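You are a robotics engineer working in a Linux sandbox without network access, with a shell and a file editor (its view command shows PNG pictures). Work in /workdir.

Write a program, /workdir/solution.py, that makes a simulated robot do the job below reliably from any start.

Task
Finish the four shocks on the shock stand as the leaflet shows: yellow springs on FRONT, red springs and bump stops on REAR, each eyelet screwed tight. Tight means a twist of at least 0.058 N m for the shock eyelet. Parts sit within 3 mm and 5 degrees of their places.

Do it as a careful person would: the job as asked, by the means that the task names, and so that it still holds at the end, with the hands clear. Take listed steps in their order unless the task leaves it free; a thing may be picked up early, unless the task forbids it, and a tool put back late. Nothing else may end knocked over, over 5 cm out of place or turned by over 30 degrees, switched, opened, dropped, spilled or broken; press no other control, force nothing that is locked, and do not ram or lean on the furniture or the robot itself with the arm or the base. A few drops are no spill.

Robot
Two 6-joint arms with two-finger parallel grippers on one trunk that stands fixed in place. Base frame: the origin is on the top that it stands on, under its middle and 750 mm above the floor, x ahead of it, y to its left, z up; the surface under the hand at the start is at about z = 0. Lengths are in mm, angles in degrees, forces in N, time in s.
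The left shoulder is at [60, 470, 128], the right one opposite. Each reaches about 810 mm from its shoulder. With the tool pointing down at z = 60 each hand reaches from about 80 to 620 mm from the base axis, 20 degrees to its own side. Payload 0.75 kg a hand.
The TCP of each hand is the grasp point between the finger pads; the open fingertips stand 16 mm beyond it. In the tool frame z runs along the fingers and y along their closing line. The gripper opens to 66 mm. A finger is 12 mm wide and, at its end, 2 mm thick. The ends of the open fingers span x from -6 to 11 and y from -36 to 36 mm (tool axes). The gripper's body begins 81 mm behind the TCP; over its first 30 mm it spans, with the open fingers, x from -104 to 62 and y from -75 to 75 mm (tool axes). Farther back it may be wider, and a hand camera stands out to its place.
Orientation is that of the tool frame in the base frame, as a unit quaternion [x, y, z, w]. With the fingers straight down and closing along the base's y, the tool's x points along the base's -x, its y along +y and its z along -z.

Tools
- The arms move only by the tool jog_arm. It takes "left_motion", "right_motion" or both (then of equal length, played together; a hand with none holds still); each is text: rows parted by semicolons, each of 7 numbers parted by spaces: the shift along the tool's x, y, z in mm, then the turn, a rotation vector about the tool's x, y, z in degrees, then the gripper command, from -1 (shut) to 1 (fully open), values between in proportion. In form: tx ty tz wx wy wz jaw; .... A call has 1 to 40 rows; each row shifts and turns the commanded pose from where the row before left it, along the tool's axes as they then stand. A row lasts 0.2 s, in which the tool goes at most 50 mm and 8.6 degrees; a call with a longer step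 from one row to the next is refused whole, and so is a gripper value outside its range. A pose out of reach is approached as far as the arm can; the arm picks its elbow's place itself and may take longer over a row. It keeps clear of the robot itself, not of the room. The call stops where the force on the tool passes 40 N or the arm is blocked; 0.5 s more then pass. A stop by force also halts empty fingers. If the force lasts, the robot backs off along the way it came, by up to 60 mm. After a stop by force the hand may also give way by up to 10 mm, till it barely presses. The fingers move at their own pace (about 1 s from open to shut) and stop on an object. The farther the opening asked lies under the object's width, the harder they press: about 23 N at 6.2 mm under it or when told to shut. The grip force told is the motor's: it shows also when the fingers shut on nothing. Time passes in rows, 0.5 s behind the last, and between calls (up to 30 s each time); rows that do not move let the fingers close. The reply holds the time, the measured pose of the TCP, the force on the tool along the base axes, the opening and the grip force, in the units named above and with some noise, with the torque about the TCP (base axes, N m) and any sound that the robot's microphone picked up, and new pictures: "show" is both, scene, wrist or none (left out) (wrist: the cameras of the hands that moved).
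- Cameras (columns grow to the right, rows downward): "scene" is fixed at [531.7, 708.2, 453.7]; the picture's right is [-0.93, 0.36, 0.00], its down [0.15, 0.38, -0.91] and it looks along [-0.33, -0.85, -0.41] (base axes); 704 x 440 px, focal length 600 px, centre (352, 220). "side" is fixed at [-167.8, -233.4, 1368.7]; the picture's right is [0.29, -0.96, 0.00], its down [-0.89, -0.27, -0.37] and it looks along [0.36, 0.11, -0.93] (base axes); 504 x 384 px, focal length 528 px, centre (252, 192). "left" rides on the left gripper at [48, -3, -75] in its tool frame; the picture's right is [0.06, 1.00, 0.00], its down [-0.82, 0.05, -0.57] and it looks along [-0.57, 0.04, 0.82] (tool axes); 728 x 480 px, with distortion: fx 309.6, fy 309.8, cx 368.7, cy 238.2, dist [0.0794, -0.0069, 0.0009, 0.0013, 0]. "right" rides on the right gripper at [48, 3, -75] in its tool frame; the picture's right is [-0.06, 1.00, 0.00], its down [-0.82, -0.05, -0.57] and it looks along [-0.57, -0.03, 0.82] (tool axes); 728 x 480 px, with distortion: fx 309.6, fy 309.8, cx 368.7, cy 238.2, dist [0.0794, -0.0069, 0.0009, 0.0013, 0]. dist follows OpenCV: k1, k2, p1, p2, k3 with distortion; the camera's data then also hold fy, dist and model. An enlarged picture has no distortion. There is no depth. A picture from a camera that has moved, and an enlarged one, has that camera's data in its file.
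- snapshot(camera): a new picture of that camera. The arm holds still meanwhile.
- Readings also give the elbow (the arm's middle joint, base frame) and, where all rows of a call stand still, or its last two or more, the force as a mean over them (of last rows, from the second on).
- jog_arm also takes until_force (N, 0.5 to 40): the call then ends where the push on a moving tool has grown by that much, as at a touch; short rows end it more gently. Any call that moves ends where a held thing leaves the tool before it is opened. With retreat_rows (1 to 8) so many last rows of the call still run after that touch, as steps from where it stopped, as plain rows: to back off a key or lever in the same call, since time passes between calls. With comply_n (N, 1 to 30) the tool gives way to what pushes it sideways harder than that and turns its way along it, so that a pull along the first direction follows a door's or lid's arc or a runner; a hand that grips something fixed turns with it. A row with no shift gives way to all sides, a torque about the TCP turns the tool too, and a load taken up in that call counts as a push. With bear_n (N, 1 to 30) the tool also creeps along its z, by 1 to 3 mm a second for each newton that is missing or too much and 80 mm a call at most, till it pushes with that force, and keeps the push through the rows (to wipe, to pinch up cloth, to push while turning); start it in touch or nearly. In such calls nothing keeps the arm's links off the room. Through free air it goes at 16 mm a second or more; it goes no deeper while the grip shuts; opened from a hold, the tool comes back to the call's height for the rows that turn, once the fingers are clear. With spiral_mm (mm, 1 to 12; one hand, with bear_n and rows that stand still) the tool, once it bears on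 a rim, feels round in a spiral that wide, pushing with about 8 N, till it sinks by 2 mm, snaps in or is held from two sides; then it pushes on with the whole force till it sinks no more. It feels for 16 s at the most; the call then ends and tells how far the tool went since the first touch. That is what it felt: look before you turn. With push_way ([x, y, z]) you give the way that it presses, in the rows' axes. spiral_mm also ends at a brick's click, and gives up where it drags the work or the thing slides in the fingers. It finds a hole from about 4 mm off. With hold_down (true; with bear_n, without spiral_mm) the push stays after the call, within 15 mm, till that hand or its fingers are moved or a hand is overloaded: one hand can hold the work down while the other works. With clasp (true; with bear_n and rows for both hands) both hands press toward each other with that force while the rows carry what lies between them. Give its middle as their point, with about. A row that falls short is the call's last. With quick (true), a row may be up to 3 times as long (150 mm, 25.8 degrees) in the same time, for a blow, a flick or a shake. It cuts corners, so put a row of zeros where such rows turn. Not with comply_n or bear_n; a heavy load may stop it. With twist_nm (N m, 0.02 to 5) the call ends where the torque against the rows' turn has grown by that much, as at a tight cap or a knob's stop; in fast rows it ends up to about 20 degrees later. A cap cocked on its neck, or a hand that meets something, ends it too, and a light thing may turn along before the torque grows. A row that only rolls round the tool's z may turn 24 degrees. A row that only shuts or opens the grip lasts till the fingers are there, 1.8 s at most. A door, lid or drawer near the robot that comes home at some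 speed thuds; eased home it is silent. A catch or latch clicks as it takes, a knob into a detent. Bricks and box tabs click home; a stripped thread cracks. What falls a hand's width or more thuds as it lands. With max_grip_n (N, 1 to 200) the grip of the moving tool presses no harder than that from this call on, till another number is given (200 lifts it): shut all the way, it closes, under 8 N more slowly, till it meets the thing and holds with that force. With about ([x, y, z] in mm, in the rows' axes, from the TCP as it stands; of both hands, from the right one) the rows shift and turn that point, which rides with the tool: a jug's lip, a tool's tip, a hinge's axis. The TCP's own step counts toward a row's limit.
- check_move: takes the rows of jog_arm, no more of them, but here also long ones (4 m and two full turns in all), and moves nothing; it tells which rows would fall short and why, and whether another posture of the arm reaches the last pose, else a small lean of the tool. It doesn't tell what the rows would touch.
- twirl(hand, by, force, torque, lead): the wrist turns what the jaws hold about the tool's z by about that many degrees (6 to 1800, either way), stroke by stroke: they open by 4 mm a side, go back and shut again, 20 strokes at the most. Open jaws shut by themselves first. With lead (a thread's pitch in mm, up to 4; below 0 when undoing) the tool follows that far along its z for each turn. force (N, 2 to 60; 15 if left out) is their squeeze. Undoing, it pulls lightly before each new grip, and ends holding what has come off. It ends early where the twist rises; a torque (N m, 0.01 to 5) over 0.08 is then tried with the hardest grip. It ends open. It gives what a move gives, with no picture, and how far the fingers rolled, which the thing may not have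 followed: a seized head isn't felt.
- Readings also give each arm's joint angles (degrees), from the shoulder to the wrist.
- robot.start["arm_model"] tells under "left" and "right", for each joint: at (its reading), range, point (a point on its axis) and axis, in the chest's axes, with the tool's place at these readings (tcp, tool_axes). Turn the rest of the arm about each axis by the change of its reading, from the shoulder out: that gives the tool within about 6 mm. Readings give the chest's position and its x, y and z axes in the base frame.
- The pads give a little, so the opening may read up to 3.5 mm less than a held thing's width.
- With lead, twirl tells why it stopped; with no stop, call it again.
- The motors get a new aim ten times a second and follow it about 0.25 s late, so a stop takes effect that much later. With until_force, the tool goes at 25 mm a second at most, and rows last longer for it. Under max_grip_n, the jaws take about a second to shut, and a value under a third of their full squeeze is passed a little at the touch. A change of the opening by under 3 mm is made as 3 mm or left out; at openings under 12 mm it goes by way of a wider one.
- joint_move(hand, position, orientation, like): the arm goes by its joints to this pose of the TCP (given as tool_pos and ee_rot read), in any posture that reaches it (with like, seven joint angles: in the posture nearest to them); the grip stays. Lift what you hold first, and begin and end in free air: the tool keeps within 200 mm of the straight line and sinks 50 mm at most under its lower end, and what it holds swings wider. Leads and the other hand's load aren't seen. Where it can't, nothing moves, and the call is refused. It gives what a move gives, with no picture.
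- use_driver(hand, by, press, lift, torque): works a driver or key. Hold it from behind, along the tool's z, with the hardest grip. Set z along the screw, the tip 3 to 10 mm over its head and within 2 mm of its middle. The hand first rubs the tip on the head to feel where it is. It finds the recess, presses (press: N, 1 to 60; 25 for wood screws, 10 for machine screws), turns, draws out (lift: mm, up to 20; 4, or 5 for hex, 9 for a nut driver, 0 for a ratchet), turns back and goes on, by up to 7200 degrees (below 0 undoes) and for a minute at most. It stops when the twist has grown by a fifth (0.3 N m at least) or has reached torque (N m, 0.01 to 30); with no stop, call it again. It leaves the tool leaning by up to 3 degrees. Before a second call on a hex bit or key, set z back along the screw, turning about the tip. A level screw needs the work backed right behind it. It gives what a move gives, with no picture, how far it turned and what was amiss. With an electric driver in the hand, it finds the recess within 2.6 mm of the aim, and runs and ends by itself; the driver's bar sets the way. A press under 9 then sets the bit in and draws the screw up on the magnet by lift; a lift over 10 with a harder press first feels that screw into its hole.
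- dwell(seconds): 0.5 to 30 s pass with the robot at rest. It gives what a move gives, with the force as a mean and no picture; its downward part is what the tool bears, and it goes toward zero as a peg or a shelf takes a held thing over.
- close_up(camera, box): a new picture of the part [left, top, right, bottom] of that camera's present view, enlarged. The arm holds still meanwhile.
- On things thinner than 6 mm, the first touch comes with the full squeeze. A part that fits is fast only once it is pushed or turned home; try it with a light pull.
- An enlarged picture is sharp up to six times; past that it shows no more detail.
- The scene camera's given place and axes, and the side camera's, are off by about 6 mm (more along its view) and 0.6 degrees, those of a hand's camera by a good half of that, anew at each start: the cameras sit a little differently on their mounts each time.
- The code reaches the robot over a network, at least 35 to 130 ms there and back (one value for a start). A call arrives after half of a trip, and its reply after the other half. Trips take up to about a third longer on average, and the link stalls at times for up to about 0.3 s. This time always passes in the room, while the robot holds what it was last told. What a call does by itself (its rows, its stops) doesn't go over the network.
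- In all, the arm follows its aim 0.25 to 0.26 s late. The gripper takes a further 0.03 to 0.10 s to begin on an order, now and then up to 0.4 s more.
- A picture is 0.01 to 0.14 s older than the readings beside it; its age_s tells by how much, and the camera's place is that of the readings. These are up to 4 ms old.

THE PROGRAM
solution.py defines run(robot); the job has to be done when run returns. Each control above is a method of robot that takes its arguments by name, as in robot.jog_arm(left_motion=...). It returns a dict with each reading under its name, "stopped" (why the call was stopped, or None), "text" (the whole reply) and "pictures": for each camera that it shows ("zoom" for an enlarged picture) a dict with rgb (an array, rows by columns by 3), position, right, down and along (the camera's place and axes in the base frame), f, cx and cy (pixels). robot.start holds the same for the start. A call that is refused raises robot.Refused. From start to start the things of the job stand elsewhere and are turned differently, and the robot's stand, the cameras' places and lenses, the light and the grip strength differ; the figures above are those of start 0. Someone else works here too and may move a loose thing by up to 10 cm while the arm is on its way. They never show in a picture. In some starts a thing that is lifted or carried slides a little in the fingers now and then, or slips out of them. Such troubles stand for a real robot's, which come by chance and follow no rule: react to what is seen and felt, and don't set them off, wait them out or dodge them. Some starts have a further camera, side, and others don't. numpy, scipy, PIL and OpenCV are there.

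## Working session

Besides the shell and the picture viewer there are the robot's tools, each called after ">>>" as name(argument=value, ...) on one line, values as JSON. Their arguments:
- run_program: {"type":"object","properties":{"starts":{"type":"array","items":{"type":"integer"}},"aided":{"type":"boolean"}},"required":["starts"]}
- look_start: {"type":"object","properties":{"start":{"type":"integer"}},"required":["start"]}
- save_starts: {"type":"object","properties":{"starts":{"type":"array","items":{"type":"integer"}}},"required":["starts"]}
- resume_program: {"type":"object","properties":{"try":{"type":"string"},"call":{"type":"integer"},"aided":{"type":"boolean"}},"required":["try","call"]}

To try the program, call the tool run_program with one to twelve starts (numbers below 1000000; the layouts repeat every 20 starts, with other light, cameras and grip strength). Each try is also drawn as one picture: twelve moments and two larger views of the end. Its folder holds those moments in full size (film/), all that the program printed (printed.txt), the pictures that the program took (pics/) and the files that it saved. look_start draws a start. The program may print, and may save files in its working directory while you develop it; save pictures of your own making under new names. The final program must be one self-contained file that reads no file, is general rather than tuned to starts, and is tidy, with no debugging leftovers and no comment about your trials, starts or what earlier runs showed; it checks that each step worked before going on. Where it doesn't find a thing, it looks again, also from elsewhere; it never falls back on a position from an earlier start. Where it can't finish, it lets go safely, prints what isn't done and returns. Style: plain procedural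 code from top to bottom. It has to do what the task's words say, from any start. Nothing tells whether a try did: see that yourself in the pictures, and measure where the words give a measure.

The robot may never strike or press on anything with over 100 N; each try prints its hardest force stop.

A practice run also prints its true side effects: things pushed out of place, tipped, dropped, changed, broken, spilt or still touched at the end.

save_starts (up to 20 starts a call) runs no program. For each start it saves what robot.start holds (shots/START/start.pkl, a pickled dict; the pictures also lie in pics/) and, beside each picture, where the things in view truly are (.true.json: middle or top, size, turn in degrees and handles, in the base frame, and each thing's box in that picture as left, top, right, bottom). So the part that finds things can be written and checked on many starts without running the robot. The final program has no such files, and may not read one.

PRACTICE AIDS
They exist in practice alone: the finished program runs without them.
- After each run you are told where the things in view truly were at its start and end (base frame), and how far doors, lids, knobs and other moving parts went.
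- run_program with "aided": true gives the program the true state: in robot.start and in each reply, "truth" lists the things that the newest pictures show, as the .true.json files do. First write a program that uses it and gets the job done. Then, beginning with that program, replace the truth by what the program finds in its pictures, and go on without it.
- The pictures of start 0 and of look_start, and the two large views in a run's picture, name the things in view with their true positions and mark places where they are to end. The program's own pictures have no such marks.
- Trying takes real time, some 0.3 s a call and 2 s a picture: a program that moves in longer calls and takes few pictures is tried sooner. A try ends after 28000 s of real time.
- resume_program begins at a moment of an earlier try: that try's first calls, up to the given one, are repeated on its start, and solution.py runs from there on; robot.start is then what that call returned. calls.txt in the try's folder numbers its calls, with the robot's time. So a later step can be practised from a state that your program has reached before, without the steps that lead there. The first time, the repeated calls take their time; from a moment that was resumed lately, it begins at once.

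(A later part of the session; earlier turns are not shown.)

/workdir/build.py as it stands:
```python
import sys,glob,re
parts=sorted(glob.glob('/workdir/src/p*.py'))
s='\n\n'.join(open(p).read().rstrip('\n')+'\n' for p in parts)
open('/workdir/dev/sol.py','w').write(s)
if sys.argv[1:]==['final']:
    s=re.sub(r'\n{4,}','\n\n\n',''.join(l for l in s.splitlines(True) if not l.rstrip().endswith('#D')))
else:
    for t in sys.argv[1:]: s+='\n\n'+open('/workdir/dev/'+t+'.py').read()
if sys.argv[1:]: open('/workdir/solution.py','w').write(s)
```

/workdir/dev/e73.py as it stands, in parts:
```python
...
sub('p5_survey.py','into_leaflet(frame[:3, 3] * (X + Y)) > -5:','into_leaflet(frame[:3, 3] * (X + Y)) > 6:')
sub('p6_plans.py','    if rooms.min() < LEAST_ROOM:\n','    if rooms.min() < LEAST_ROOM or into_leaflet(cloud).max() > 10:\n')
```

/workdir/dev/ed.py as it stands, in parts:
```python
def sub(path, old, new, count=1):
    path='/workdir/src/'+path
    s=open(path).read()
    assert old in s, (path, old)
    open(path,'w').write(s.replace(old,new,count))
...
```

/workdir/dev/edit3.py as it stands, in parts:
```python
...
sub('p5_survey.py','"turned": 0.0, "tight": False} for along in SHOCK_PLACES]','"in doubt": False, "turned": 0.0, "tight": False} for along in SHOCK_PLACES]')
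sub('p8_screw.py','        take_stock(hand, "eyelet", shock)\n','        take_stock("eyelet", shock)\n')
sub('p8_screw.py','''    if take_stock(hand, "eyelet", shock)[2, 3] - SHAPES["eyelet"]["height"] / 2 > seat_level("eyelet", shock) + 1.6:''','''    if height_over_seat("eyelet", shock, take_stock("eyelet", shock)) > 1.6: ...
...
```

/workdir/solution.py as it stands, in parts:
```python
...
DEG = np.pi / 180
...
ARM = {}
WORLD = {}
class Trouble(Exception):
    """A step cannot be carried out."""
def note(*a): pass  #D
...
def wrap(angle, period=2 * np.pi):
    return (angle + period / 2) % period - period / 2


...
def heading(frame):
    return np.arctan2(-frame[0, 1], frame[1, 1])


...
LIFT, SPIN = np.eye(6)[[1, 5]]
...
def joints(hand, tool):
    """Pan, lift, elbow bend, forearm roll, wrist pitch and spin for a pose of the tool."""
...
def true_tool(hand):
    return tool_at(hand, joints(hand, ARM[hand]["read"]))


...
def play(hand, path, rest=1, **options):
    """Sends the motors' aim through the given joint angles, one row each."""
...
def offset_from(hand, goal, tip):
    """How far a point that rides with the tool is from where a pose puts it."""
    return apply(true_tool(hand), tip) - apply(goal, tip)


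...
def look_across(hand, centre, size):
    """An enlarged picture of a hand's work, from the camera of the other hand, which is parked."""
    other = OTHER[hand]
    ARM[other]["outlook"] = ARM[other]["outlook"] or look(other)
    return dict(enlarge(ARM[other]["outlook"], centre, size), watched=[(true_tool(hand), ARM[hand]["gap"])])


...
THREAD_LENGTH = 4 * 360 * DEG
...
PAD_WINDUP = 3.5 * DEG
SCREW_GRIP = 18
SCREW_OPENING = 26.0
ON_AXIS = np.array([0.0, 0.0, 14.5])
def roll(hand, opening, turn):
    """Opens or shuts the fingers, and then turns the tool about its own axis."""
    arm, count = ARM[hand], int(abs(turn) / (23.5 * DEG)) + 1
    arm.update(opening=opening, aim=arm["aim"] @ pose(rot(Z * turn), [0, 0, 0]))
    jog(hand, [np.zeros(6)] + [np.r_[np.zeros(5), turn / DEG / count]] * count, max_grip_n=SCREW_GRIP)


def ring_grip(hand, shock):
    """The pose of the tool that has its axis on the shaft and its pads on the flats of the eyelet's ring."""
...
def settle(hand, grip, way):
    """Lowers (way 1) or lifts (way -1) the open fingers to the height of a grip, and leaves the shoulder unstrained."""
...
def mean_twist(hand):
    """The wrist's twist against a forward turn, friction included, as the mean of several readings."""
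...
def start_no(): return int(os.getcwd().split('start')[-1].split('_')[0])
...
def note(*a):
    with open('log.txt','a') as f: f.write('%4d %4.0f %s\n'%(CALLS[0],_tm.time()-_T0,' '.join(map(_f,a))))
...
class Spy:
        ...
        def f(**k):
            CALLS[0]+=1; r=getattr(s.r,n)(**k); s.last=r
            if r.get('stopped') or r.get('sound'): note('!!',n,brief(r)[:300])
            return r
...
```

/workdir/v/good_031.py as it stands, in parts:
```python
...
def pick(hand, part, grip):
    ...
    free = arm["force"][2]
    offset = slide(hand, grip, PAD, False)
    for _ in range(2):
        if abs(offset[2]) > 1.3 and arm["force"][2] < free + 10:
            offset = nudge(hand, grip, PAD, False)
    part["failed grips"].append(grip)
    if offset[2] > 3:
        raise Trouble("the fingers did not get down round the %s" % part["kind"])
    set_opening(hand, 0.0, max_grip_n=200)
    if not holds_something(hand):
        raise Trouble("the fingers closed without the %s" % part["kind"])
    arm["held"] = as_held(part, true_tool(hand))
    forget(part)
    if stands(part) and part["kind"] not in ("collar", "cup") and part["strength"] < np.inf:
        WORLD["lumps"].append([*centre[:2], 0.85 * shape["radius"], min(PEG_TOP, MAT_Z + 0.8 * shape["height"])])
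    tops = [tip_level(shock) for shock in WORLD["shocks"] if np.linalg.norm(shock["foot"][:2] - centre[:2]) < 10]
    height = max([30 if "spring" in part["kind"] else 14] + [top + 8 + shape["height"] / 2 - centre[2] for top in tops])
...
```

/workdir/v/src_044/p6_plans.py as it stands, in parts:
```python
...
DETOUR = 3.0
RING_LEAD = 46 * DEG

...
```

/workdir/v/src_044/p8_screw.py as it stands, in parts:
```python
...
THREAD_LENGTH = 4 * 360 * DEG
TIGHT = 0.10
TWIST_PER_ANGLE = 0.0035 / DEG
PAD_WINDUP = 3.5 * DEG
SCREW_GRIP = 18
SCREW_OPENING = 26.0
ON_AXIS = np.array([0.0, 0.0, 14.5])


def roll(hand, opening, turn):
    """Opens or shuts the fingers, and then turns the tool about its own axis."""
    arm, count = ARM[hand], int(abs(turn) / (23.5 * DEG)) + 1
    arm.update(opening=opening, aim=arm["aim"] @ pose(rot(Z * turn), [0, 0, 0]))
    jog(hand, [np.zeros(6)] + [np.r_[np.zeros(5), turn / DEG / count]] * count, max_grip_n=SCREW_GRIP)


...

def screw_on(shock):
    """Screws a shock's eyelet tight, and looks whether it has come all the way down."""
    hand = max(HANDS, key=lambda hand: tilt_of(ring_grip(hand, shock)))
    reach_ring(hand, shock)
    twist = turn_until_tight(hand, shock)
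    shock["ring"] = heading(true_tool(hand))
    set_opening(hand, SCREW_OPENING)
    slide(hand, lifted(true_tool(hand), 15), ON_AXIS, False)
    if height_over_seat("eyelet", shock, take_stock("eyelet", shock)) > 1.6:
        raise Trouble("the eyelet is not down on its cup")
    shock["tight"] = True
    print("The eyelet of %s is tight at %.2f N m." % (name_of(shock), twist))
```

```bash
cd /workdir && cp v/good_050.py solution.py; python3 - <<'E'
import glob,json
rows=[]
for d in sorted(glob.glob('/workdir/runs/051_start*')):
    for l in open(d+'/exp.txt'): e=json.loads(l); e['d']=d.split('start')[-1]; rows.append(e)
for e in sorted(rows,key=lambda e:(e['tag'],e['variant'])):
    print(e['tag'][0],e['variant'],'%2s'%e['d'],e['hand'][0],'a0 %2.0f z %.1f>%.1f f %.0f>%.0f'%(e['a0'],e['z0'][2],e['z1'][2],e['f0'],e['f1']),' '.join('%d:%.2f'%(r[0],r[2]) for r in e['R'][-6:]),'g%.1f'%e['R'][-1][3])
E
```

```text
a 0  0 r a0 69 z 0.3>0.3 f 2>2 -16:-0.00 -8:-0.01 0:0.05 8:0.07 16:0.05 24:0.20 g0.9
a 0  1 l a0 69 z 1.3>1.3 f -0>-0 -16:0.01 -8:0.02 0:0.04 8:0.06 16:0.08 24:0.19 g0.9
a 0 20 r a0 69 z 0.7>0.7 f 1>1 -16:-0.00 -8:0.01 0:0.04 8:0.05 16:0.06 24:0.19 g0.5
a 0 29 l a0 69 z -1.4>-1.4 f 1>1 -16:-0.05 -8:-0.01 0:0.01 8:0.05 16:0.04 24:0.19 g0.7
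a 0  8 r a0 70 z -1.0>-1.0 f 4>4 -16:-0.01 -8:0.01 0:0.02 8:0.03 16:0.06 24:0.22 g0.4
a 0  9 l a0 70 z -1.2>-1.2 f 0>0 -16:-0.02 -8:-0.01 0:0.02 8:-0.01 16:0.05 24:0.24 g0.8
a 1  1 r a0 67 z -2.4>-2.8 f 1>0 16:-0.03 24:-0.00 32:0.01 40:0.04 48:0.08 56:0.12 g1.5
a 1 10 l a0 71 z 0.2>-0.0 f 0>-0 -16:0.01 -8:0.01 0:0.01 8:0.05 16:0.05 24:0.13 g1.0
a 1  2 l a0 70 z 2.1>2.1 f 5>0 -8:-0.01 0:-0.00 8:0.05 16:0.03 24:0.07 32:0.23 g0.7
a 1 22 l a0 71 z -0.5>-0.4 f 3>-0 -16:-0.01 -8:0.02 0:0.02 8:0.04 16:0.06 24:0.23 g0.9
a 1 29 r a0 70 z 0.6>1.7 f -0>0 48:0.02 56:0.01 64:0.03 72:0.04 80:0.06 88:0.14 g1.4
a 1  9 r a0 68 z -0.1>-0.3 f 3>-0 -16:-0.01 -8:-0.02 0:0.00 8:0.02 16:0.03 24:0.11 g1.0
a 2 10 r a0 71 z -1.5>-2.0 f 1>3 -16:0.00 -8:0.02 0:0.04 8:0.07 16:0.07 24:0.22 g1.2
a 2  2 r a0 70 z 0.5>-0.1 f 4>6 -16:-0.01 -8:0.01 0:0.04 8:0.01 16:0.07 24:0.24 g0.7
a 2 22 r a0 70 z -0.8>-1.6 f 1>5 -16:0.02 -8:-0.01 0:0.05 8:0.07 16:0.08 24:0.19 g0.9
a 2 23 l a0 70 z 1.2>1.2 f 2>7 -16:0.01 -8:-0.03 0:0.04 8:0.03 16:0.06 24:0.17 g0.9
a 2  3 l a0 69 z -1.7>-2.2 f 1>5 -16:-0.01 -8:0.02 0:0.03 8:0.06 16:0.06 24:0.19 g0.9
a 2  7 l a0 70 z 0.3>0.1 f 4>5 -16:-0.01 -8:-0.01 0:-0.00 8:0.03 16:0.05 24:0.19 g0.6
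a 3  0 l a0 70 z -0.7>-1.0 f -0>4 -16:-0.02 -8:0.00 0:0.04 8:0.03 16:0.06 24:0.20 g0.6
a 3 20 l a0 69 z -0.8>-1.6 f 1>9 -16:-0.02 -8:0.00 0:0.04 8:0.03 16:0.05 24:0.18 g0.8
a 3 23 r a0 71 z 0.8>0.6 f 0>2 -16:0.01 -8:0.00 0:0.03 8:0.05 16:0.07 24:0.19 g0.5
a 3  3 r a0 70 z -1.8>-2.6 f -0>3 -16:-0.01 -8:0.01 0:0.02 8:0.05 16:0.05 24:0.17 g0.6
a 3  7 r a0 70 z -0.2>-0.9 f 0>4 -16:-0.00 -8:0.01 0:0.02 8:0.04 16:0.05 24:0.15 g0.9
a 3  8 l a0 70 z 0.3>-0.0 f 1>6 -16:0.00 -8:0.03 0:0.01 8:0.04 16:0.01 24:0.21 g0.4
f 0  0 r a0 49 z -0.2>-0.2 f 0>0 -16:0.03 -8:0.04 0:0.04 8:0.20 g0.8
f 0  1 l a0 48 z 0.9>0.9 f 2>2 -16:0.04 -8:0.03 0:0.07 8:0.28 g1.1
f 0 10 l a0 52 z -0.8>-0.8 f -0>-0 -16:0.01 -8:0.03 0:0.02 8:0.18 g0.6
f 0  2 r a0 51 z 0.8>0.8 f 1>1 -16:-0.00 -8:0.04 0:0.05 8:0.17 g0.7
f 0 20 r a0 50 z -0.9>-0.9 f 1>1 -16:0.01 -8:0.02 0:0.04 8:0.04 16:0.07 24:0.17 g0.6
f 0 22 r a0 51 z 2.1>2.1 f 1>1 -16:-0.02 -8:0.01 0:0.05 8:0.18 g0.9
f 0 23 r a0 50 z -0.9>-0.9 f 2>2 -16:-0.03 -8:0.01 0:0.01 8:0.12 16:0.18 g1.2
f 0 29 l a0 49 z -0.0>-0.0 f 2>2 -16:0.04 -8:0.05 0:0.07 8:0.19 g0.9
f 0  3 r a0 51 z -3.5>-3.5 f 0>0 -16:0.02 -8:0.03 0:0.05 8:0.04 16:0.06 24:0.18 g0.7
f 0  7 r a0 50 z -0.9>-0.9 f 2>2 -16:-0.03 -8:0.01 0:0.00 8:0.23 g0.6
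f 0  8 r a0 50 z 0.2>0.2 f 3>3 -16:-0.00 -8:0.02 0:0.05 8:0.13 g1.1
f 0  9 l a0 51 z -1.9>-1.9 f 1>1 -16:-0.01 -8:0.01 0:0.00 8:0.03 16:0.06 24:0.20 g1.0
f 1  0 r a0 51 z 0.0>-0.0 f 1>-0 -16:-0.01 -8:0.01 0:0.01 8:0.16 g0.9
f 1  1 r a0 47 z -0.4>-0.3 f -0>-0 -16:0.02 -8:0.05 0:0.05 8:0.16 g1.1
f 1 10 l a0 51 z -1.3>-1.9 f 0>0 -16:0.00 -8:0.04 0:0.05 8:0.15 g0.6
f 1  2 l a0 50 z -1.5>-1.8 f -0>0 -16:-0.01 -8:0.01 0:0.02 8:0.07 16:0.04 24:0.24 g0.7
f 1 20 r a0 51 z -0.8>-0.9 f -0>0 -16:-0.00 -8:0.02 0:-0.00 8:0.04 16:0.05 24:0.19 g1.1
f 1 22 l a0 51 z 0.6>0.3 f 1>1 -16:-0.01 -8:0.04 0:0.05 8:0.24 g0.4
f 1 23 l a0 51 z 1.6>1.4 f 0>4 -16:0.01 -8:0.05 0:0.06 8:0.20 g0.5
f 1 29 r a0 50 z 0.9>0.4 f 0>1 -16:0.03 -8:0.04 0:0.05 8:0.19 g0.9
f 1  3 l a0 49 z -0.4>-0.5 f 2>2 -16:0.01 -8:0.03 0:0.06 8:0.19 g0.9
f 1  7 r a0 52 z 1.5>1.4 f -0>-0 -16:0.02 -8:0.01 0:0.05 8:0.18 g0.6
f 1  8 r a0 50 z -1.1>-0.1 f 0>-0 144:-0.00 152:0.01 160:0.02 168:0.05 176:0.15 184:0.18 g1.6
f 1  9 r a0 48 z -1.7>-2.0 f 5>0 -16:0.02 -8:0.04 0:0.02 8:0.17 g1.0
f 2  0 r a0 51 z -0.1>-0.4 f 1>9 -16:0.02 -8:0.04 0:0.07 8:0.21 g0.6
f 2  1 l a0 48 z 2.7>2.2 f 2>5 -16:0.04 -8:0.04 0:0.06 8:0.27 g0.9
f 2 10 r a0 51 z 0.7>0.5 f 1>0 -16:0.00 -8:0.07 0:0.06 8:0.21 g1.2
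f 2  2 r a0 50 z -0.0>-0.3 f -0>4 -16:0.05 -8:0.04 0:0.06 8:0.16 g0.7
f 2 20 r a0 50 z -0.5>-1.9 f 0>10 -16:-0.00 -8:0.00 0:0.01 8:0.05 16:0.06 24:0.19 g0.9
f 2 22 r a0 50 z -0.0>-0.4 f 0>9 -16:0.02 -8:0.04 0:0.06 8:0.19 g0.8
f 2 23 l a0 50 z -0.8>-0.9 f 3>1 -16:0.04 -8:0.07 0:0.07 8:0.19 g0.7
f 2 29 l a0 51 z 0.8>0.7 f 0>3 -16:0.00 -8:-0.01 0:0.07 8:0.28 g0.4
f 2  3 l a0 49 z 0.1>-0.2 f 4>4 -16:0.02 -8:0.03 0:0.04 8:0.22 g0.9
f 2  7 l a0 51 z -2.3>-2.2 f 6>3 -8:-0.01 0:0.02 8:0.04 16:0.06 24:0.14 32:0.19 g2.5
f 2  8 l a0 50 z -0.1>-0.2 f 1>9 -16:0.01 -8:0.04 0:0.04 8:0.20 g0.7
f 2  9 l a0 51 z -2.5>-2.9 f 2>9 -16:-0.01 -8:0.05 0:0.08 8:0.24 g0.6
f 3  0 l a0 50 z -0.3>-0.4 f 2>8 -16:0.00 -8:0.05 0:0.06 8:0.21 g0.6
f 3  1 l a0 47 z -2.4>-2.6 f -0>0 -16:0.03 -8:0.06 0:0.11 8:0.17 g1.3
f 3 10 l a0 52 z 2.0>1.5 f -0>5 -16:0.03 -8:0.03 0:0.04 8:0.17 g0.5
f 3  2 r a0 50 z -1.3>-1.5 f 3>0 -16:0.00 -8:0.04 0:0.04 8:0.18 g1.0
f 3 20 l a0 49 z -1.4>-1.9 f 1>6 -16:0.01 -8:0.01 0:0.08 8:0.23 g0.9
f 3 22 r a0 51 z -1.0>-1.2 f 3>6 -16:-0.01 -8:0.02 0:0.04 8:0.17 g0.8
f 3 23 r a0 51 z -1.1>-1.2 f 4>3 -16:0.04 -8:0.02 0:0.03 8:0.15 16:0.20 g1.4
f 3 29 l a0 50 z -0.0>-0.2 f 1>4 -16:0.03 -8:0.04 0:0.05 8:0.21 g0.7
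f 3  3 r a0 50 z -0.1>-0.4 f 7>4 -16:-0.01 -8:0.04 0:0.06 8:0.18 g0.7
f 3  7 r a0 50 z -0.1>-0.3 f -0>4 -16:0.01 -8:0.02 0:0.03 8:0.06 16:0.05 24:0.16 g0.9
f 3  8 l a0 50 z -0.6>-0.8 f -1>5 -16:0.01 -8:0.07 0:0.06 8:0.17 g1.1
f 3  9 l a0 50 z 1.0>1.0 f 0>5 -16:0.01 -8:0.02 0:0.04 8:0.20 g0.8
```

```bash
cd /workdir
cat > dev/e81.py <<'E'
# experiment: fine twist curve on full and partial stacks, with a backward start
import json
N=start_no()
_fin=is_finished
def is_finished(kind,shock):
    if (kind,shock['along']) in (('bump stop',-28.0),('cup',84.0)): return True
    return _fin(kind,shock)
def askew_of(hand): return wrap(heading(true_tool(hand))+PAD_WINDUP-heading(WORLD["stand frame"])-np.pi/2,np.pi)
def truth(hand,shock):
    look_across(hand,np.r_[shock['foot'][:2],120],120); t=WORLD['robot'].last.get('truth') or []
    t=t.get('things',[]) if isinstance(t,dict) else t
    return {x['name'][-6:]:(x['centre'][2],x['yaw']) for x in t if 'centre' in x and np.hypot(*(np.array(x['centre'][:2])-shock['foot'][:2]))<20}
def turn_until_tight(hand,shock):
    global SCREW_GRIP
    arm=ARM[hand]; SCREW_GRIP=18
    roll(hand,SCREW_OPENING,-15*DEG); roll(hand,SCREW_OPENING,15*DEG)
    T=[truth(hand,shock)]
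    roll(hand,0.0,0.0); flats=arm['gap']; a0=askew_of(hand)/DEG; fr=[]
    roll(hand,0.0,-16*DEG)
    play(hand,[joints(hand,arm['aim'])+LIFT*0.85*DEG]*2)
    roll(hand,0.0,70*DEG); turned=54*DEG
    play(hand,[joints(hand,arm['aim'])-LIFT*0.85*DEG]*2)
    R=[]; twist=0
    while turned<THREAD_LENGTH+200*DEG:
        shock['turned']=turned; grip=ring_grip(hand,shock); offset=offset_from(hand,grip,ON_AXIS)
        if twist>0.22 or arm['gap']>flats+1.4: break
        if not 4.5<arm['gap']<8.5 or np.hypot(*offset[:2])>4.5: raise Trouble('off flats')
        back=np.pi*(joints(hand,arm['aim'])[5]>(40 if twist<0.04 and not R else 135)*DEG)
        if back or abs(offset[2])>3.5:
            roll(hand,SCREW_OPENING,-back); height=offset_from(hand,grip,ON_AXIS)[2]
            if abs(height)>2.5: settle(hand,grip,np.sign(height))
        step=max(4*DEG,min(THREAD_LENGTH-28*DEG-turned,95*DEG-joints(hand,arm['aim'])[5]))
        turned+=step; roll(hand,0.0,step)
        if turned<THREAD_LENGTH-27*DEG:
            fr.append(mean_twist(hand))
            if turned>THREAD_LENGTH-29*DEG: T.append(truth(hand,shock)); SCREW_GRIP=200
        else:
            twist=(mean_twist(hand)+mean_twist(hand))/2-np.median(fr)
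            T.append(truth(hand,shock))
            R.append((round(turned/DEG-1440),round(askew_of(hand)/DEG),round(twist,3),round(arm['gap']-flats,1),T[-1].get('eyelet')))
    with open('exp.txt','a') as f: f.write(json.dumps(dict(along=shock['along'],hand=hand,a0=a0,fr=fr,R=R,T=[T[0],T[1],T[-1]]))+'\n')
    return twist
_run=run
def run(robot):
    try: _run(Spy(robot))
    except Exception: note(traceback.format_exc()); print(traceback.format_exc(-3))
def report(): print('end')
E
python3 build.py hooks e81 && python3 -m py_compile solution.py
```

```text
(no output)
```

>>> run_program(starts=[0,3,9], aided=true)

```text
start 0: the program ran to its end; ended at 2388 s after 1754 calls; force stops 0; side effects: none; picture: runs/052_start0/film.png
truly, at the start (base frame, mm): preload collar middle [323.0, 152.0, 21.0], turned -65.0 degrees; short spring middle [430.0, 143.0, 47.0], turned -90.0 degrees; spring cup middle [465.0, 4.0, 22.0], turned -97.0 degrees; preload collar middle [512.0, -398.0, 5.0], turned 167.0 degrees; short spring middle [437.0, -215.0, 47.0], turned -131.0 degrees; spring cup middle [379.0, -405.0, 6.0], turned 147.0 degrees; preload collar middle [384.0, 96.0, 21.0], turned -44.0 degrees; long spring middle [430.0, 85.0, 54.0], turned -90.0 degrees; spring cup middle [213.0, 78.0, 22.0], turned -136.0 degrees; bump stop middle [448.0, 203.0, 22.0], turned -176.0 degrees; preload collar middle [176.0, -328.0, 5.0], turned -117.0 degrees; long spring middle [430.0, -293.0, 54.0], turned -90.0 degrees; spring cup middle [343.0, -254.0, 22.0], turned 84.0 degrees; bump stop middle [430.0, -351.0, 22.0], turned -90.0 degrees; shock eyelet middle [270.0, 201.0, 30.0], turned -90.0 degrees; shock eyelet middle [270.0, -351.0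, 30.0], turned -90.0 degrees
truly, at the end (base frame, mm): preload collar middle [352.0, 10.0, 51.0], turned -17.0 degrees; short spring middle [351.0, 11.0, 86.0], turned -90.0 degrees; spring cup middle [352.0, -46.0, 120.0], turned -79.0 degrees; preload collar middle [351.0, -157.0, 50.0], turned -169.0 degrees; short spring middle [351.0, -46.0, 86.0], turned -124.0 degrees; spring cup middle [351.0, -158.0, 134.0], turned -88.0 degrees; preload collar middle [351.0, -46.0, 50.0], turned -32.0 degrees; long spring middle [351.0, -102.0, 93.0], turned -82.0 degrees; spring cup middle [214.0, 80.0, 22.0], turned -136.0 degrees; bump stop middle [449.0, 205.0, 22.0], turned -176.0 degrees; preload collar middle [351.0, -102.0, 50.0], turned -46.0 degrees; long spring middle [351.0, -158.0, 93.0], turned -82.0 degrees; spring cup middle [351.0, -102.0, 134.0], turned 72.0 degrees; bump stop middle [351.0, -158.0, 108.0], turned -70.0 degrees; shock eyelet middle [351.0, -46.0, 140.0], turned -109.0 degrees; shock eyelet middle [351.0, -158.0, 154.0], turned 67.0 degrees
Mishap: the collar is no longer where it was.
The eyelet of the outer REAR shock is tight at 0.15 N m.
The eyelet of the inner REAR shock is tight at 0.17 N m.
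The eyelet of the inner FRONT shock is tight at 0.16 N m.
The eyelet of the outer FRONT shock is tight at 0.21 N m.
end

start 3: the program ran to its end; ended at 2157 s after 1620 calls; force stops 0; side effects: none; picture: runs/052_start3/film.png
truly, at the start (base frame, mm): preload collar middle [301.0, 266.0, 21.0], turned 169.0 degrees; short spring middle [430.0, 243.0, 47.0], turned -90.0 degrees; spring cup middle [197.0, 260.0, 6.0], turned 13.0 degrees; preload collar middle [250.0, -188.0, 21.0], turned 78.0 degrees; short spring middle [430.0, -135.0, 47.0], turned -90.0 degrees; spring cup middle [391.0, -320.0, 6.0], turned -54.0 degrees; preload collar middle [260.0, 51.0, 21.0], turned -153.0 degrees; long spring middle [430.0, 185.0, 54.0], turned -90.0 degrees; spring cup middle [251.0, 255.0, 22.0], turned 140.0 degrees; bump stop middle [414.0, 282.0, 22.0], turned -108.0 degrees; preload collar middle [343.0, -311.0, 5.0], turned 25.0 degrees; long spring middle [430.0, -193.0, 54.0], turned -90.0 degrees; spring cup middle [223.0, -298.0, 6.0], turned -152.0 degrees; shock eyelet middle [270.0, 301.0, 30.0], turned -90.0 degrees; shock eyelet middle [270.0, -251.0, 30.0], turned -90.0 degrees; shock eyelet middle [350.0, 301.0, 30.0], turned -90.0 degrees
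truly, at the end (base frame, mm): preload collar middle [351.0, 108.0, 51.0], turned 153.0 degrees; short spring middle [351.0, 108.0, 86.0], turned -60.0 degrees; spring cup middle [197.0, 260.0, 6.0], turned 13.0 degrees; preload collar middle [351.0, -4.0, 50.0], turned 71.0 degrees; short spring middle [352.0, 52.0, 86.0], turned -98.0 degrees; spring cup middle [351.0, -60.0, 134.0], turned 72.0 degrees; preload collar middle [351.0, 52.0, 50.0], turned -82.0 degrees; long spring middle [351.0, -4.0, 93.0], turned -142.0 degrees; spring cup middle [351.0, 52.0, 120.0], turned 174.0 degrees; bump stop middle [415.0, 281.0, 22.0], turned -108.0 degrees; preload collar middle [351.0, -60.0, 50.0], turned 170.0 degrees; long spring middle [351.0, -60.0, 93.0], turned -81.0 degrees; spring cup middle [351.0, -4.0, 134.0], turned -13.0 degrees; bump stop middle [351.0, -60.0, 108.0], turned -120.0 degrees; shock eyelet middle [351.0, 52.0, 140.0], turned -107.0 degrees; shock eyelet middle [351.0, -60.0, 154.0], turned -115.0 degrees
The eyelet of the outer REAR shock is tight at 0.25 N m.
The eyelet of the inner REAR shock is tight at 0.27 N m.
The eyelet of the inner FRONT shock is tight at 0.15 N m.
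The eyelet of the outer FRONT shock is tight at 0.23 N m.
end

start 9: the program ran to its end; ended at 2082 s after 1575 calls; force stops 0; side effects: none; picture: runs/052_start9/film.png
truly, at the start (base frame, mm): preload collar middle [355.0, 249.0, 21.0], turned 3.0 degrees; short spring middle [447.0, 256.0, 47.0], turned -104.0 degrees; spring cup middle [226.0, 138.0, 22.0], turned 105.0 degrees; preload collar middle [511.0, -241.0, 5.0], turned -79.0 degrees; short spring middle [430.0, -135.0, 47.0], turned -90.0 degrees; spring cup middle [201.0, -296.0, 6.0], turned 166.0 degrees; preload collar middle [254.0, -47.0, 21.0], turned 162.0 degrees; long spring middle [430.0, 185.0, 54.0], turned -90.0 degrees; spring cup middle [414.0, 0.0, 22.0], turned -28.0 degrees; bump stop middle [430.0, 301.0, 22.0], turned -90.0 degrees; preload collar middle [476.0, -308.0, 5.0], turned -30.0 degrees; long spring middle [430.0, -193.0, 54.0], turned -90.0 degrees; spring cup middle [396.0, -304.0, 6.0], turned -162.0 degrees; bump stop middle [430.0, -251.0, 22.0], turned -90.0 degrees; shock eyelet middle [270.0, 301.0, 30.0], turned -90.0 degrees; shock eyelet middle [270.0, -251.0, 30.0], turned -90.0 degrees
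truly, at the end (base frame, mm): preload collar middle [350.0, 110.0, 51.0], turned 18.0 degrees; short spring middle [350.0, 110.0, 86.0], turned -179.0 degrees; spring cup middle [226.0, 139.0, 22.0], turned 105.0 degrees; preload collar middle [350.0, -2.0, 50.0], turned -19.0 degrees; short spring middle [351.0, 53.0, 86.0], turned -22.0 degrees; spring cup middle [350.0, -2.0, 134.0], turned -54.0 degrees; preload collar middle [350.0, 54.0, 50.0], turned -110.0 degrees; long spring middle [350.0, -2.0, 93.0], turned -141.0 degrees; spring cup middle [350.0, 54.0, 120.0], turned 39.0 degrees; bump stop middle [430.0, 302.0, 22.0], turned -90.0 degrees; preload collar middle [350.0, -58.0, 50.0], turned 146.0 degrees; long spring middle [350.0, -58.0, 93.0], turned -68.0 degrees; spring cup middle [350.0, -58.0, 134.0], turned 156.0 degrees; bump stop middle [350.0, -58.0, 108.0], turned -53.0 degrees; shock eyelet middle [350.0, 54.0, 140.0], turned -114.0 degrees; shock eyelet middle [350.0, -58.0, 154.0], turned -116.0 degrees
The eyelet of the outer REAR shock is tight at 0.17 N m.
The eyelet of the inner REAR shock is tight at 0.22 N m.
The eyelet of the inner FRONT shock is tight at 0.16 N m.
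The eyelet of the outer FRONT shock is tight at 0.22 N m.
end
```

```bash
cd /workdir && cp v/good_050.py solution.py; python3 - <<'E'
import glob,json
for d in sorted(glob.glob('/workdir/runs/052_start*')):
    for l in open(d+'/exp.txt'):
        e=json.loads(l); R=e['R']; y0=e['T'][0].get('eyelet',(0,0))[1]
        print(d[-1],e['along'],e['hand'][0],'a0 %.0f'%e['a0'],'|',' ; '.join(' '.join('%s%d'%(k.strip()[0:3],v[1]) for k,v in t.items()) for t in e['T']))
        print('     ',' '.join('%d/%s:%d%s'%(r[0],'%d'%((y0-r[4][1]+90)%180-90) if r[4] else '',round(100*r[2]),'g%.1f'%r[3] if r[3]>0.3 else '') for r in R if r[0]>=0))
E
```

```text
0 -84.0 r a0 49 | col-165 ng -77 spr-75 p s-70 eye136 ; col-165 ng -78 spr-75 p s-70 eye165 ; col-169 ng -88 spr-82 p s-70 eye67
      0/-1:3 4/3:1 8/7:3 12/11:3 16/15:2 20/19:3 24/23:3 28/27:3 32/30:4 36/34:4 40/38:7 44/42:7 48/45:9 52/49:9 56/53:10 60/56:15 64/59:18g0.6 68/61:16g0.6 72/64:15g0.8 76/66:15g1.1 80/67:13g1.4 84/69:15g1.6
0 -28.0 r a0 49 | spr-74 col-43 ng 82 ; spr-75 col-43 ng 82 ; spr-82 col-46 ng 72
      0/:2 4/:1 8/:3 12/:4 16/:3 20/:4 24/:2 28/:3 32/:6 36/:6 40/:7 44/:7 48/:9 52/:10 56/:12 60/:14 64/:19 68/:19 72/:18g0.6 76/:20g0.8 80/:19g1.1 84/:18g1.6
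0 28.0 r a0 51 | ng -69 spr-118 col-29 eye-43 ; ng -70 spr-118 col-29 eye-14 ; ng -79 spr-124 col-32 eye-109
      0/-1:2 4/2:1 8/7:3 12/10:2 16/14:3 20/18:2 24/21:4 28/26:6 32/30:6 36/34:5 40/38:5 44/41:8 48/45:11 52/49:10 56/52:12 60/55:15 64/58:16g0.6 68/60:17g0.9 72/62:14g1.1 76/64:16g1.4 80/66:16g1.7
0 84.0 l a0 51 | col-17 spr-90 ; col-17 spr-90 ; col-17 spr-90
      0/:4 4/:11 8/:19g0.9 12/:16g1.4 16/:21g2.2
3 -84.0 r a0 50 | ng 82 col174 spr-75 p s-120 eye-43 ; ng 82 col174 spr-75 p s-120 eye-14 ; ng 72 col170 spr-81 p s-120 eye-115
      0/0:1 4/4:0 8/8:1 12/12:2 16/16:4 20/19:3 24/23:3 28/27:4 32/31:5 36/35:4 40/39:8 44/43:8 48/46:9 52/51:10 56/54:10 60/58:13 64/61:19 68/65:19 72/69:20 76/72:25
3 -28.0 r a0 51 | col74 spr-136 ng -3 ; col74 spr-136 ng -3 ; col71 spr-143 ng -13
      0/:2 4/:2 8/:2 12/:3 16/:0 20/:2 24/:2 28/:3 32/:3 36/:5 40/:5 44/:7 48/:6 52/:8 56/:11 60/:10 64/:13 68/:14 72/:18 76/:17 80/:20 84/:22 88/:27g0.4
3 28.0 l a0 50 | spr-91 col-78 ng -175 eye-44 ; spr-91 col-78 ng -175 eye-15 ; spr-98 col-82 ng 174 eye-107
      0/-1:2 4/2:0 8/6:1 12/10:1 16/14:2 20/18:1 24/22:4 28/25:3 32/29:4 36/33:6 40/37:7 44/40:9 48/44:12g0.4 52/46:13g0.6 56/49:12g0.6 60/51:14g0.7 64/54:14g0.9 68/57:14g1.1 72/59:16g1.3 76/61:14g1.3 80/63:15g1.7
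3 84.0 l a0 50 | col153 spr-60 ; col153 spr-60 ; col153 spr-60
      0/:7 4/:23
9 -84.0 r a0 51 | col150 spr-60 ng 168 p s-53 eye-44 ; col150 spr-60 ng 168 p s-53 eye-14 ; col146 spr-68 ng 156 p s-53 eye-116
      0/-2:3 4/2:0 8/6:1 12/10:1 16/14:2 20/18:2 24/22:2 28/26:3 32/29:4 36/33:7 40/36:4 44/40:8 48/44:11 52/48:8 56/51:12 60/55:14 64/58:16g0.4 68/61:19g0.4 72/64:19g0.8 76/67:18g0.8 80/69:14g1.0 84/71:17g1.2 88/72:17g1.6
9 -28.0 l a0 51 | col-16 ng -45 spr-135 ; col-16 ng -45 spr-135 ; col-19 ng -54 spr-141
      0/:0 4/:2 8/:1 12/:2 16/:4 20/:2 24/:4 28/:5 32/:6 36/:7 40/:9 44/:8 48/:10 52/:13 56/:18g0.4 60/:19g0.4 64/:22g0.6
9 28.0 l a0 51 | spr-16 col-106 ng 49 eye-44 ; spr-16 col-106 ng 49 eye-15 ; spr-23 col-110 ng 39 eye-114
      0/-2:0 4/2:2 8/6:2 12/9:1 16/13:2 20/17:2 24/21:3 28/25:4 32/29:5 36/33:6 40/37:6 44/40:5 48/44:9 52/47:10 56/51:9 60/55:12 64/57:16g0.4 68/60:17g0.4 72/62:17g0.8 76/65:16g0.8 80/66:16g1.2 84/68:17g1.4 88/70:16g1.6
9 84.0 l a0 50 | col18 spr-179 ; col18 spr-179 ; col18 spr-179
      0/:7 4/:21g0.4 8/:22g1.0
```

```bash
cd /workdir
cp -r src v/src_050; cat src/p8_screw.py | sed -n 1,20p; cat dev/ed.py; cd dev; cat > x90.py <<'E'
from ed import *
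sub('p6_plans.py','RING_LEAD = 46 * DEG','RING_LEAD = 56 * DEG  # how far an eyelet turns beyond the whole turns of its thread until it is well tight')
sub('p8_screw.py','''TIGHT = 0.10
TWIST_PER_ANGLE = 0.0035 / DEG
PAD_WINDUP = 3.5 * DEG
SCREW_GRIP = 18
''','''TIGHT = 0.10
MOST_TWIST = 0.24
TWIST_PER_ANGLE = 0.005 / DEG
PAD_WINDUP = 3.0 * DEG
LAG_PER_GAP = 7.5 * DEG
BACK_TURN = 16 * DEG
FIRST_TURN = 54 * DEG
LIGHT_PUSH = LIFT * 0.85 * DEG
''')
sub('p8_screw.py','max_grip_n=SCREW_GRIP','max_grip_n=200')
s=open('../src/p8_screw.py').read()
i=s.index('def turn_until_tight')
s=s[:i]+'''def out_of_line(ring):
    """How far a ring with this heading still has to be turned until it is in line with the stand."""
    return wrap(ring - heading(WORLD["stand frame"]) - np.pi / 2, np.pi)


def start_thread(hand, shock):
    """Turns the eyelet back a little, and then forward under a light push, so that its thread takes at once."""
    roll(hand, 0.0, -BACK_TURN)
    play(hand, [joints(hand, ARM[hand]["aim"]) + LIGHT_PUSH] * 2)
    roll(hand, 0.0, BACK_TURN + FIRST_TURN)
    play(hand, [joints(hand, ARM[hand]["aim"]) - LIGHT_PUSH] * 2)
    shock["turned"] = FIRST_TURN


def check_on_flats(hand, shock):
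    if not 4.5 < ARM[hand]["gap"] < 9 or np.hypot(*offset_from(hand, ring_grip(hand, shock), ON_AXIS)[:2]) > 4.5:
        raise Trouble("the fingers are not on the flats of the eyelet")


def fresh_grip(hand, shock, turn):
    """Opens the fingers, turns them, and brings them to the ring's height again."""
    roll(hand, SCREW_OPENING, turn)
    height = offset_from(hand, ring_grip(hand, shock), ON_AXIS)[2]
    if abs(height) > 2.5:
        settle(hand, ring_grip(hand, shock), np.sign(height))


def turn_until_tight(hand, shock):
    """Turns the ring by half turns, and from the thread's end on by small steps, until it is tight.

    It goes on until the ring is in line with the stand, if that takes little more. Returns the twist reached.
    """
    arm = ARM[hand]
    roll(hand, SCREW_OPENING, -15 * DEG)
    roll(hand, SCREW_OPENING, 15 * DEG)
    frictions, twist = [mean_twist(hand)] * 2, 0.0
    roll(hand, 0.0, 0.0)
    flats = arm["gap"]
    check_on_flats(hand, shock)
    if shock["turned"] == 0:
        start_thread(hand, shock)
    while shock["turned"] < 2.5 * THREAD_LENGTH:
        pried = max(arm["gap"] - flats, 0)
        askew = out_of_line(heading(true_tool(hand)) + PAD_WINDUP + LAG_PER_GAP * pried)
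        nearly_in_line = 1.5 * DEG < askew < 30 * DEG
        note("screw", shock["turned"] / DEG, joints(hand, arm["read"])[5] / DEG, arm["gap"], arm["twist"], twist, offset_from(hand, ring_grip(hand, shock), ON_AXIS), askew / DEG)  #D
        if twist > (MOST_TWIST if nearly_in_line and pried < 1.3 else TIGHT):
            note("tight", shock["turned"] / DEG, arm["gap"], np.array(frictions), twist, askew / DEG)  #D
            return twist
        check_on_flats(hand, shock)
        back = np.pi * (joints(hand, arm["aim"])[5] > (60 if twist < 0.04 else 135) * DEG)
        if back or abs(offset_from(hand, ring_grip(hand, shock), ON_AXIS)[2]) > 3.5:
            fresh_grip(hand, shock, -back)
        step = min(askew if nearly_in_line else max((1.3 * TIGHT - twist) / TWIST_PER_ANGLE, 4 * DEG), 18 * DEG)
        if twist < 0.7 * TIGHT:
            step = max(step, min(THREAD_LENGTH - shock["turned"], 95 * DEG - joints(hand, arm["aim"])[5]))
        shock["turned"] += step
        roll(hand, 0.0, step)
        if shock["turned"] < THREAD_LENGTH + DEG and arm["twist"] < np.median(frictions) + 0.06:
            frictions.append(arm["twist"])
            twist = 0.0
        else:
            twist = mean_twist(hand) - np.median(frictions)
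    raise Trouble("the eyelet turns without getting tight")


'''+s[s.index('def screw_on'):]
open('../src/p8_screw.py','w').write(s)
E
python3 x90.py; sed -n '/^def screw_on/,$p' ../src/p8_screw.py
```

```text
# ---------------------------------------------------------------- screwing the eyelets on

THREAD_LENGTH = 4 * 360 * DEG
TIGHT = 0.10
TWIST_PER_ANGLE = 0.0035 / DEG
PAD_WINDUP = 3.5 * DEG
SCREW_GRIP = 18
SCREW_OPENING = 26.0
ON_AXIS = np.array([0.0, 0.0, 14.5])


def roll(hand, opening, turn):
    """Opens or shuts the fingers, and then turns the tool about its own axis."""
    arm, count = ARM[hand], int(abs(turn) / (23.5 * DEG)) + 1
    arm.update(opening=opening, aim=arm["aim"] @ pose(rot(Z * turn), [0, 0, 0]))
    jog(hand, [np.zeros(6)] + [np.r_[np.zeros(5), turn / DEG / count]] * count, max_grip_n=SCREW_GRIP)


def ring_grip(hand, shock):
    """The pose of the tool that has its axis on the shaft and its pads on the flats of the eyelet's ring."""
def sub(path, old, new, count=1):
    path='/workdir/src/'+path
    s=open(path).read()
    assert old in s, (path, old)
    open(path,'w').write(s.replace(old,new,count))
def between(path, start, end, new):
    path='/workdir/src/'+path
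    s=open(path).read(); i=s.index(start); j=s.index(end,i+1) if end else len(s)
    open(path,'w').write(s[:i]+new+s[j:])
def screw_on(shock):
    """Screws a shock's eyelet tight, and looks whether it has come all the way down."""
    hand = max(HANDS, key=lambda hand: tilt_of(ring_grip(hand, shock)))
    reach_ring(hand, shock)
    twist = turn_until_tight(hand, shock)
    shock["ring"] = heading(true_tool(hand))
    set_opening(hand, SCREW_OPENING)
    slide(hand, lifted(true_tool(hand), 15), ON_AXIS, False)
    if height_over_seat("eyelet", shock, take_stock("eyelet", shock)) > 1.6:
        raise Trouble("the eyelet is not down on its cup")
    shock["tight"] = True
    print("The eyelet of %s is tight at %.2f N m." % (name_of(shock), twist))
```

```bash
cd /workdir && ls && ls src dev | head -150 && cmp solution.py v/good_050.py && echo same && wc -l src/*.py
```

```text
__pycache__
build.py
dev
pics
runs
shots
solution.py
src
start0
v
dev:
__pycache__
base.py
cal
collect.py
e1.py
e2.py
e3.py
e4.py
e70.py
e71.py
e72.py
e73.py
e74.py
e80.py
e81.py
ed.py
edit1.py
edit2.py
edit3.py
ends.py
grid.py
hooks.py
k.py
kin.py
lg.sh
lint.py
meas.py
off.py
r1.py
r2.py
r3.py
r4.py
r5.py
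r6.py
r7.py
r8.py
sheet.py
sol.py
t1.py
t10.py
t11.py
t12.py
t13.py
t14.py
t15.py
t16.py
t17.py
t18.py
t19.py
t2.py
t20.py
t21.py
t22.py
t23.py
t24.py
t25.py
t26.py
t27.py
t28.py
t29.py
t3.py
t30.py
t31.py
t32.py
t33.py
t34.py
t35.py
t36.py
t4.py
t40.py
t41.py
t42.py
t43.py
t44.py
t45.py
t46.py
t47.py
t48.py
t49.py
t5.py
t50.py
t51.py
t52.py
t6.py
t60.py
t61.py
t62.py
t63.py
t64.py
t65.py
t66.py
t67.py
t68.py
t69.py
t7.py
t70.py
t71.py
t72.py
t73.py
t74.py
t8.py
t80.py
t81.py
t9.py
vs.py
x90.py

src:
p0_head.py
p1_arm.py
p2_grid.py
p3_room.py
p4_shapes.py
p5_survey.py
p6_plans.py
p7_work.py
p8_screw.py
p9_run.py
same
   110 src/p0_head.py
   309 src/p1_arm.py
   255 src/p2_grid.py
   181 src/p3_room.py
   267 src/p4_shapes.py
   360 src/p5_survey.py
   255 src/p6_plans.py
   240 src/p7_work.py
   156 src/p8_screw.py
    76 src/p9_run.py
  2209 total
```

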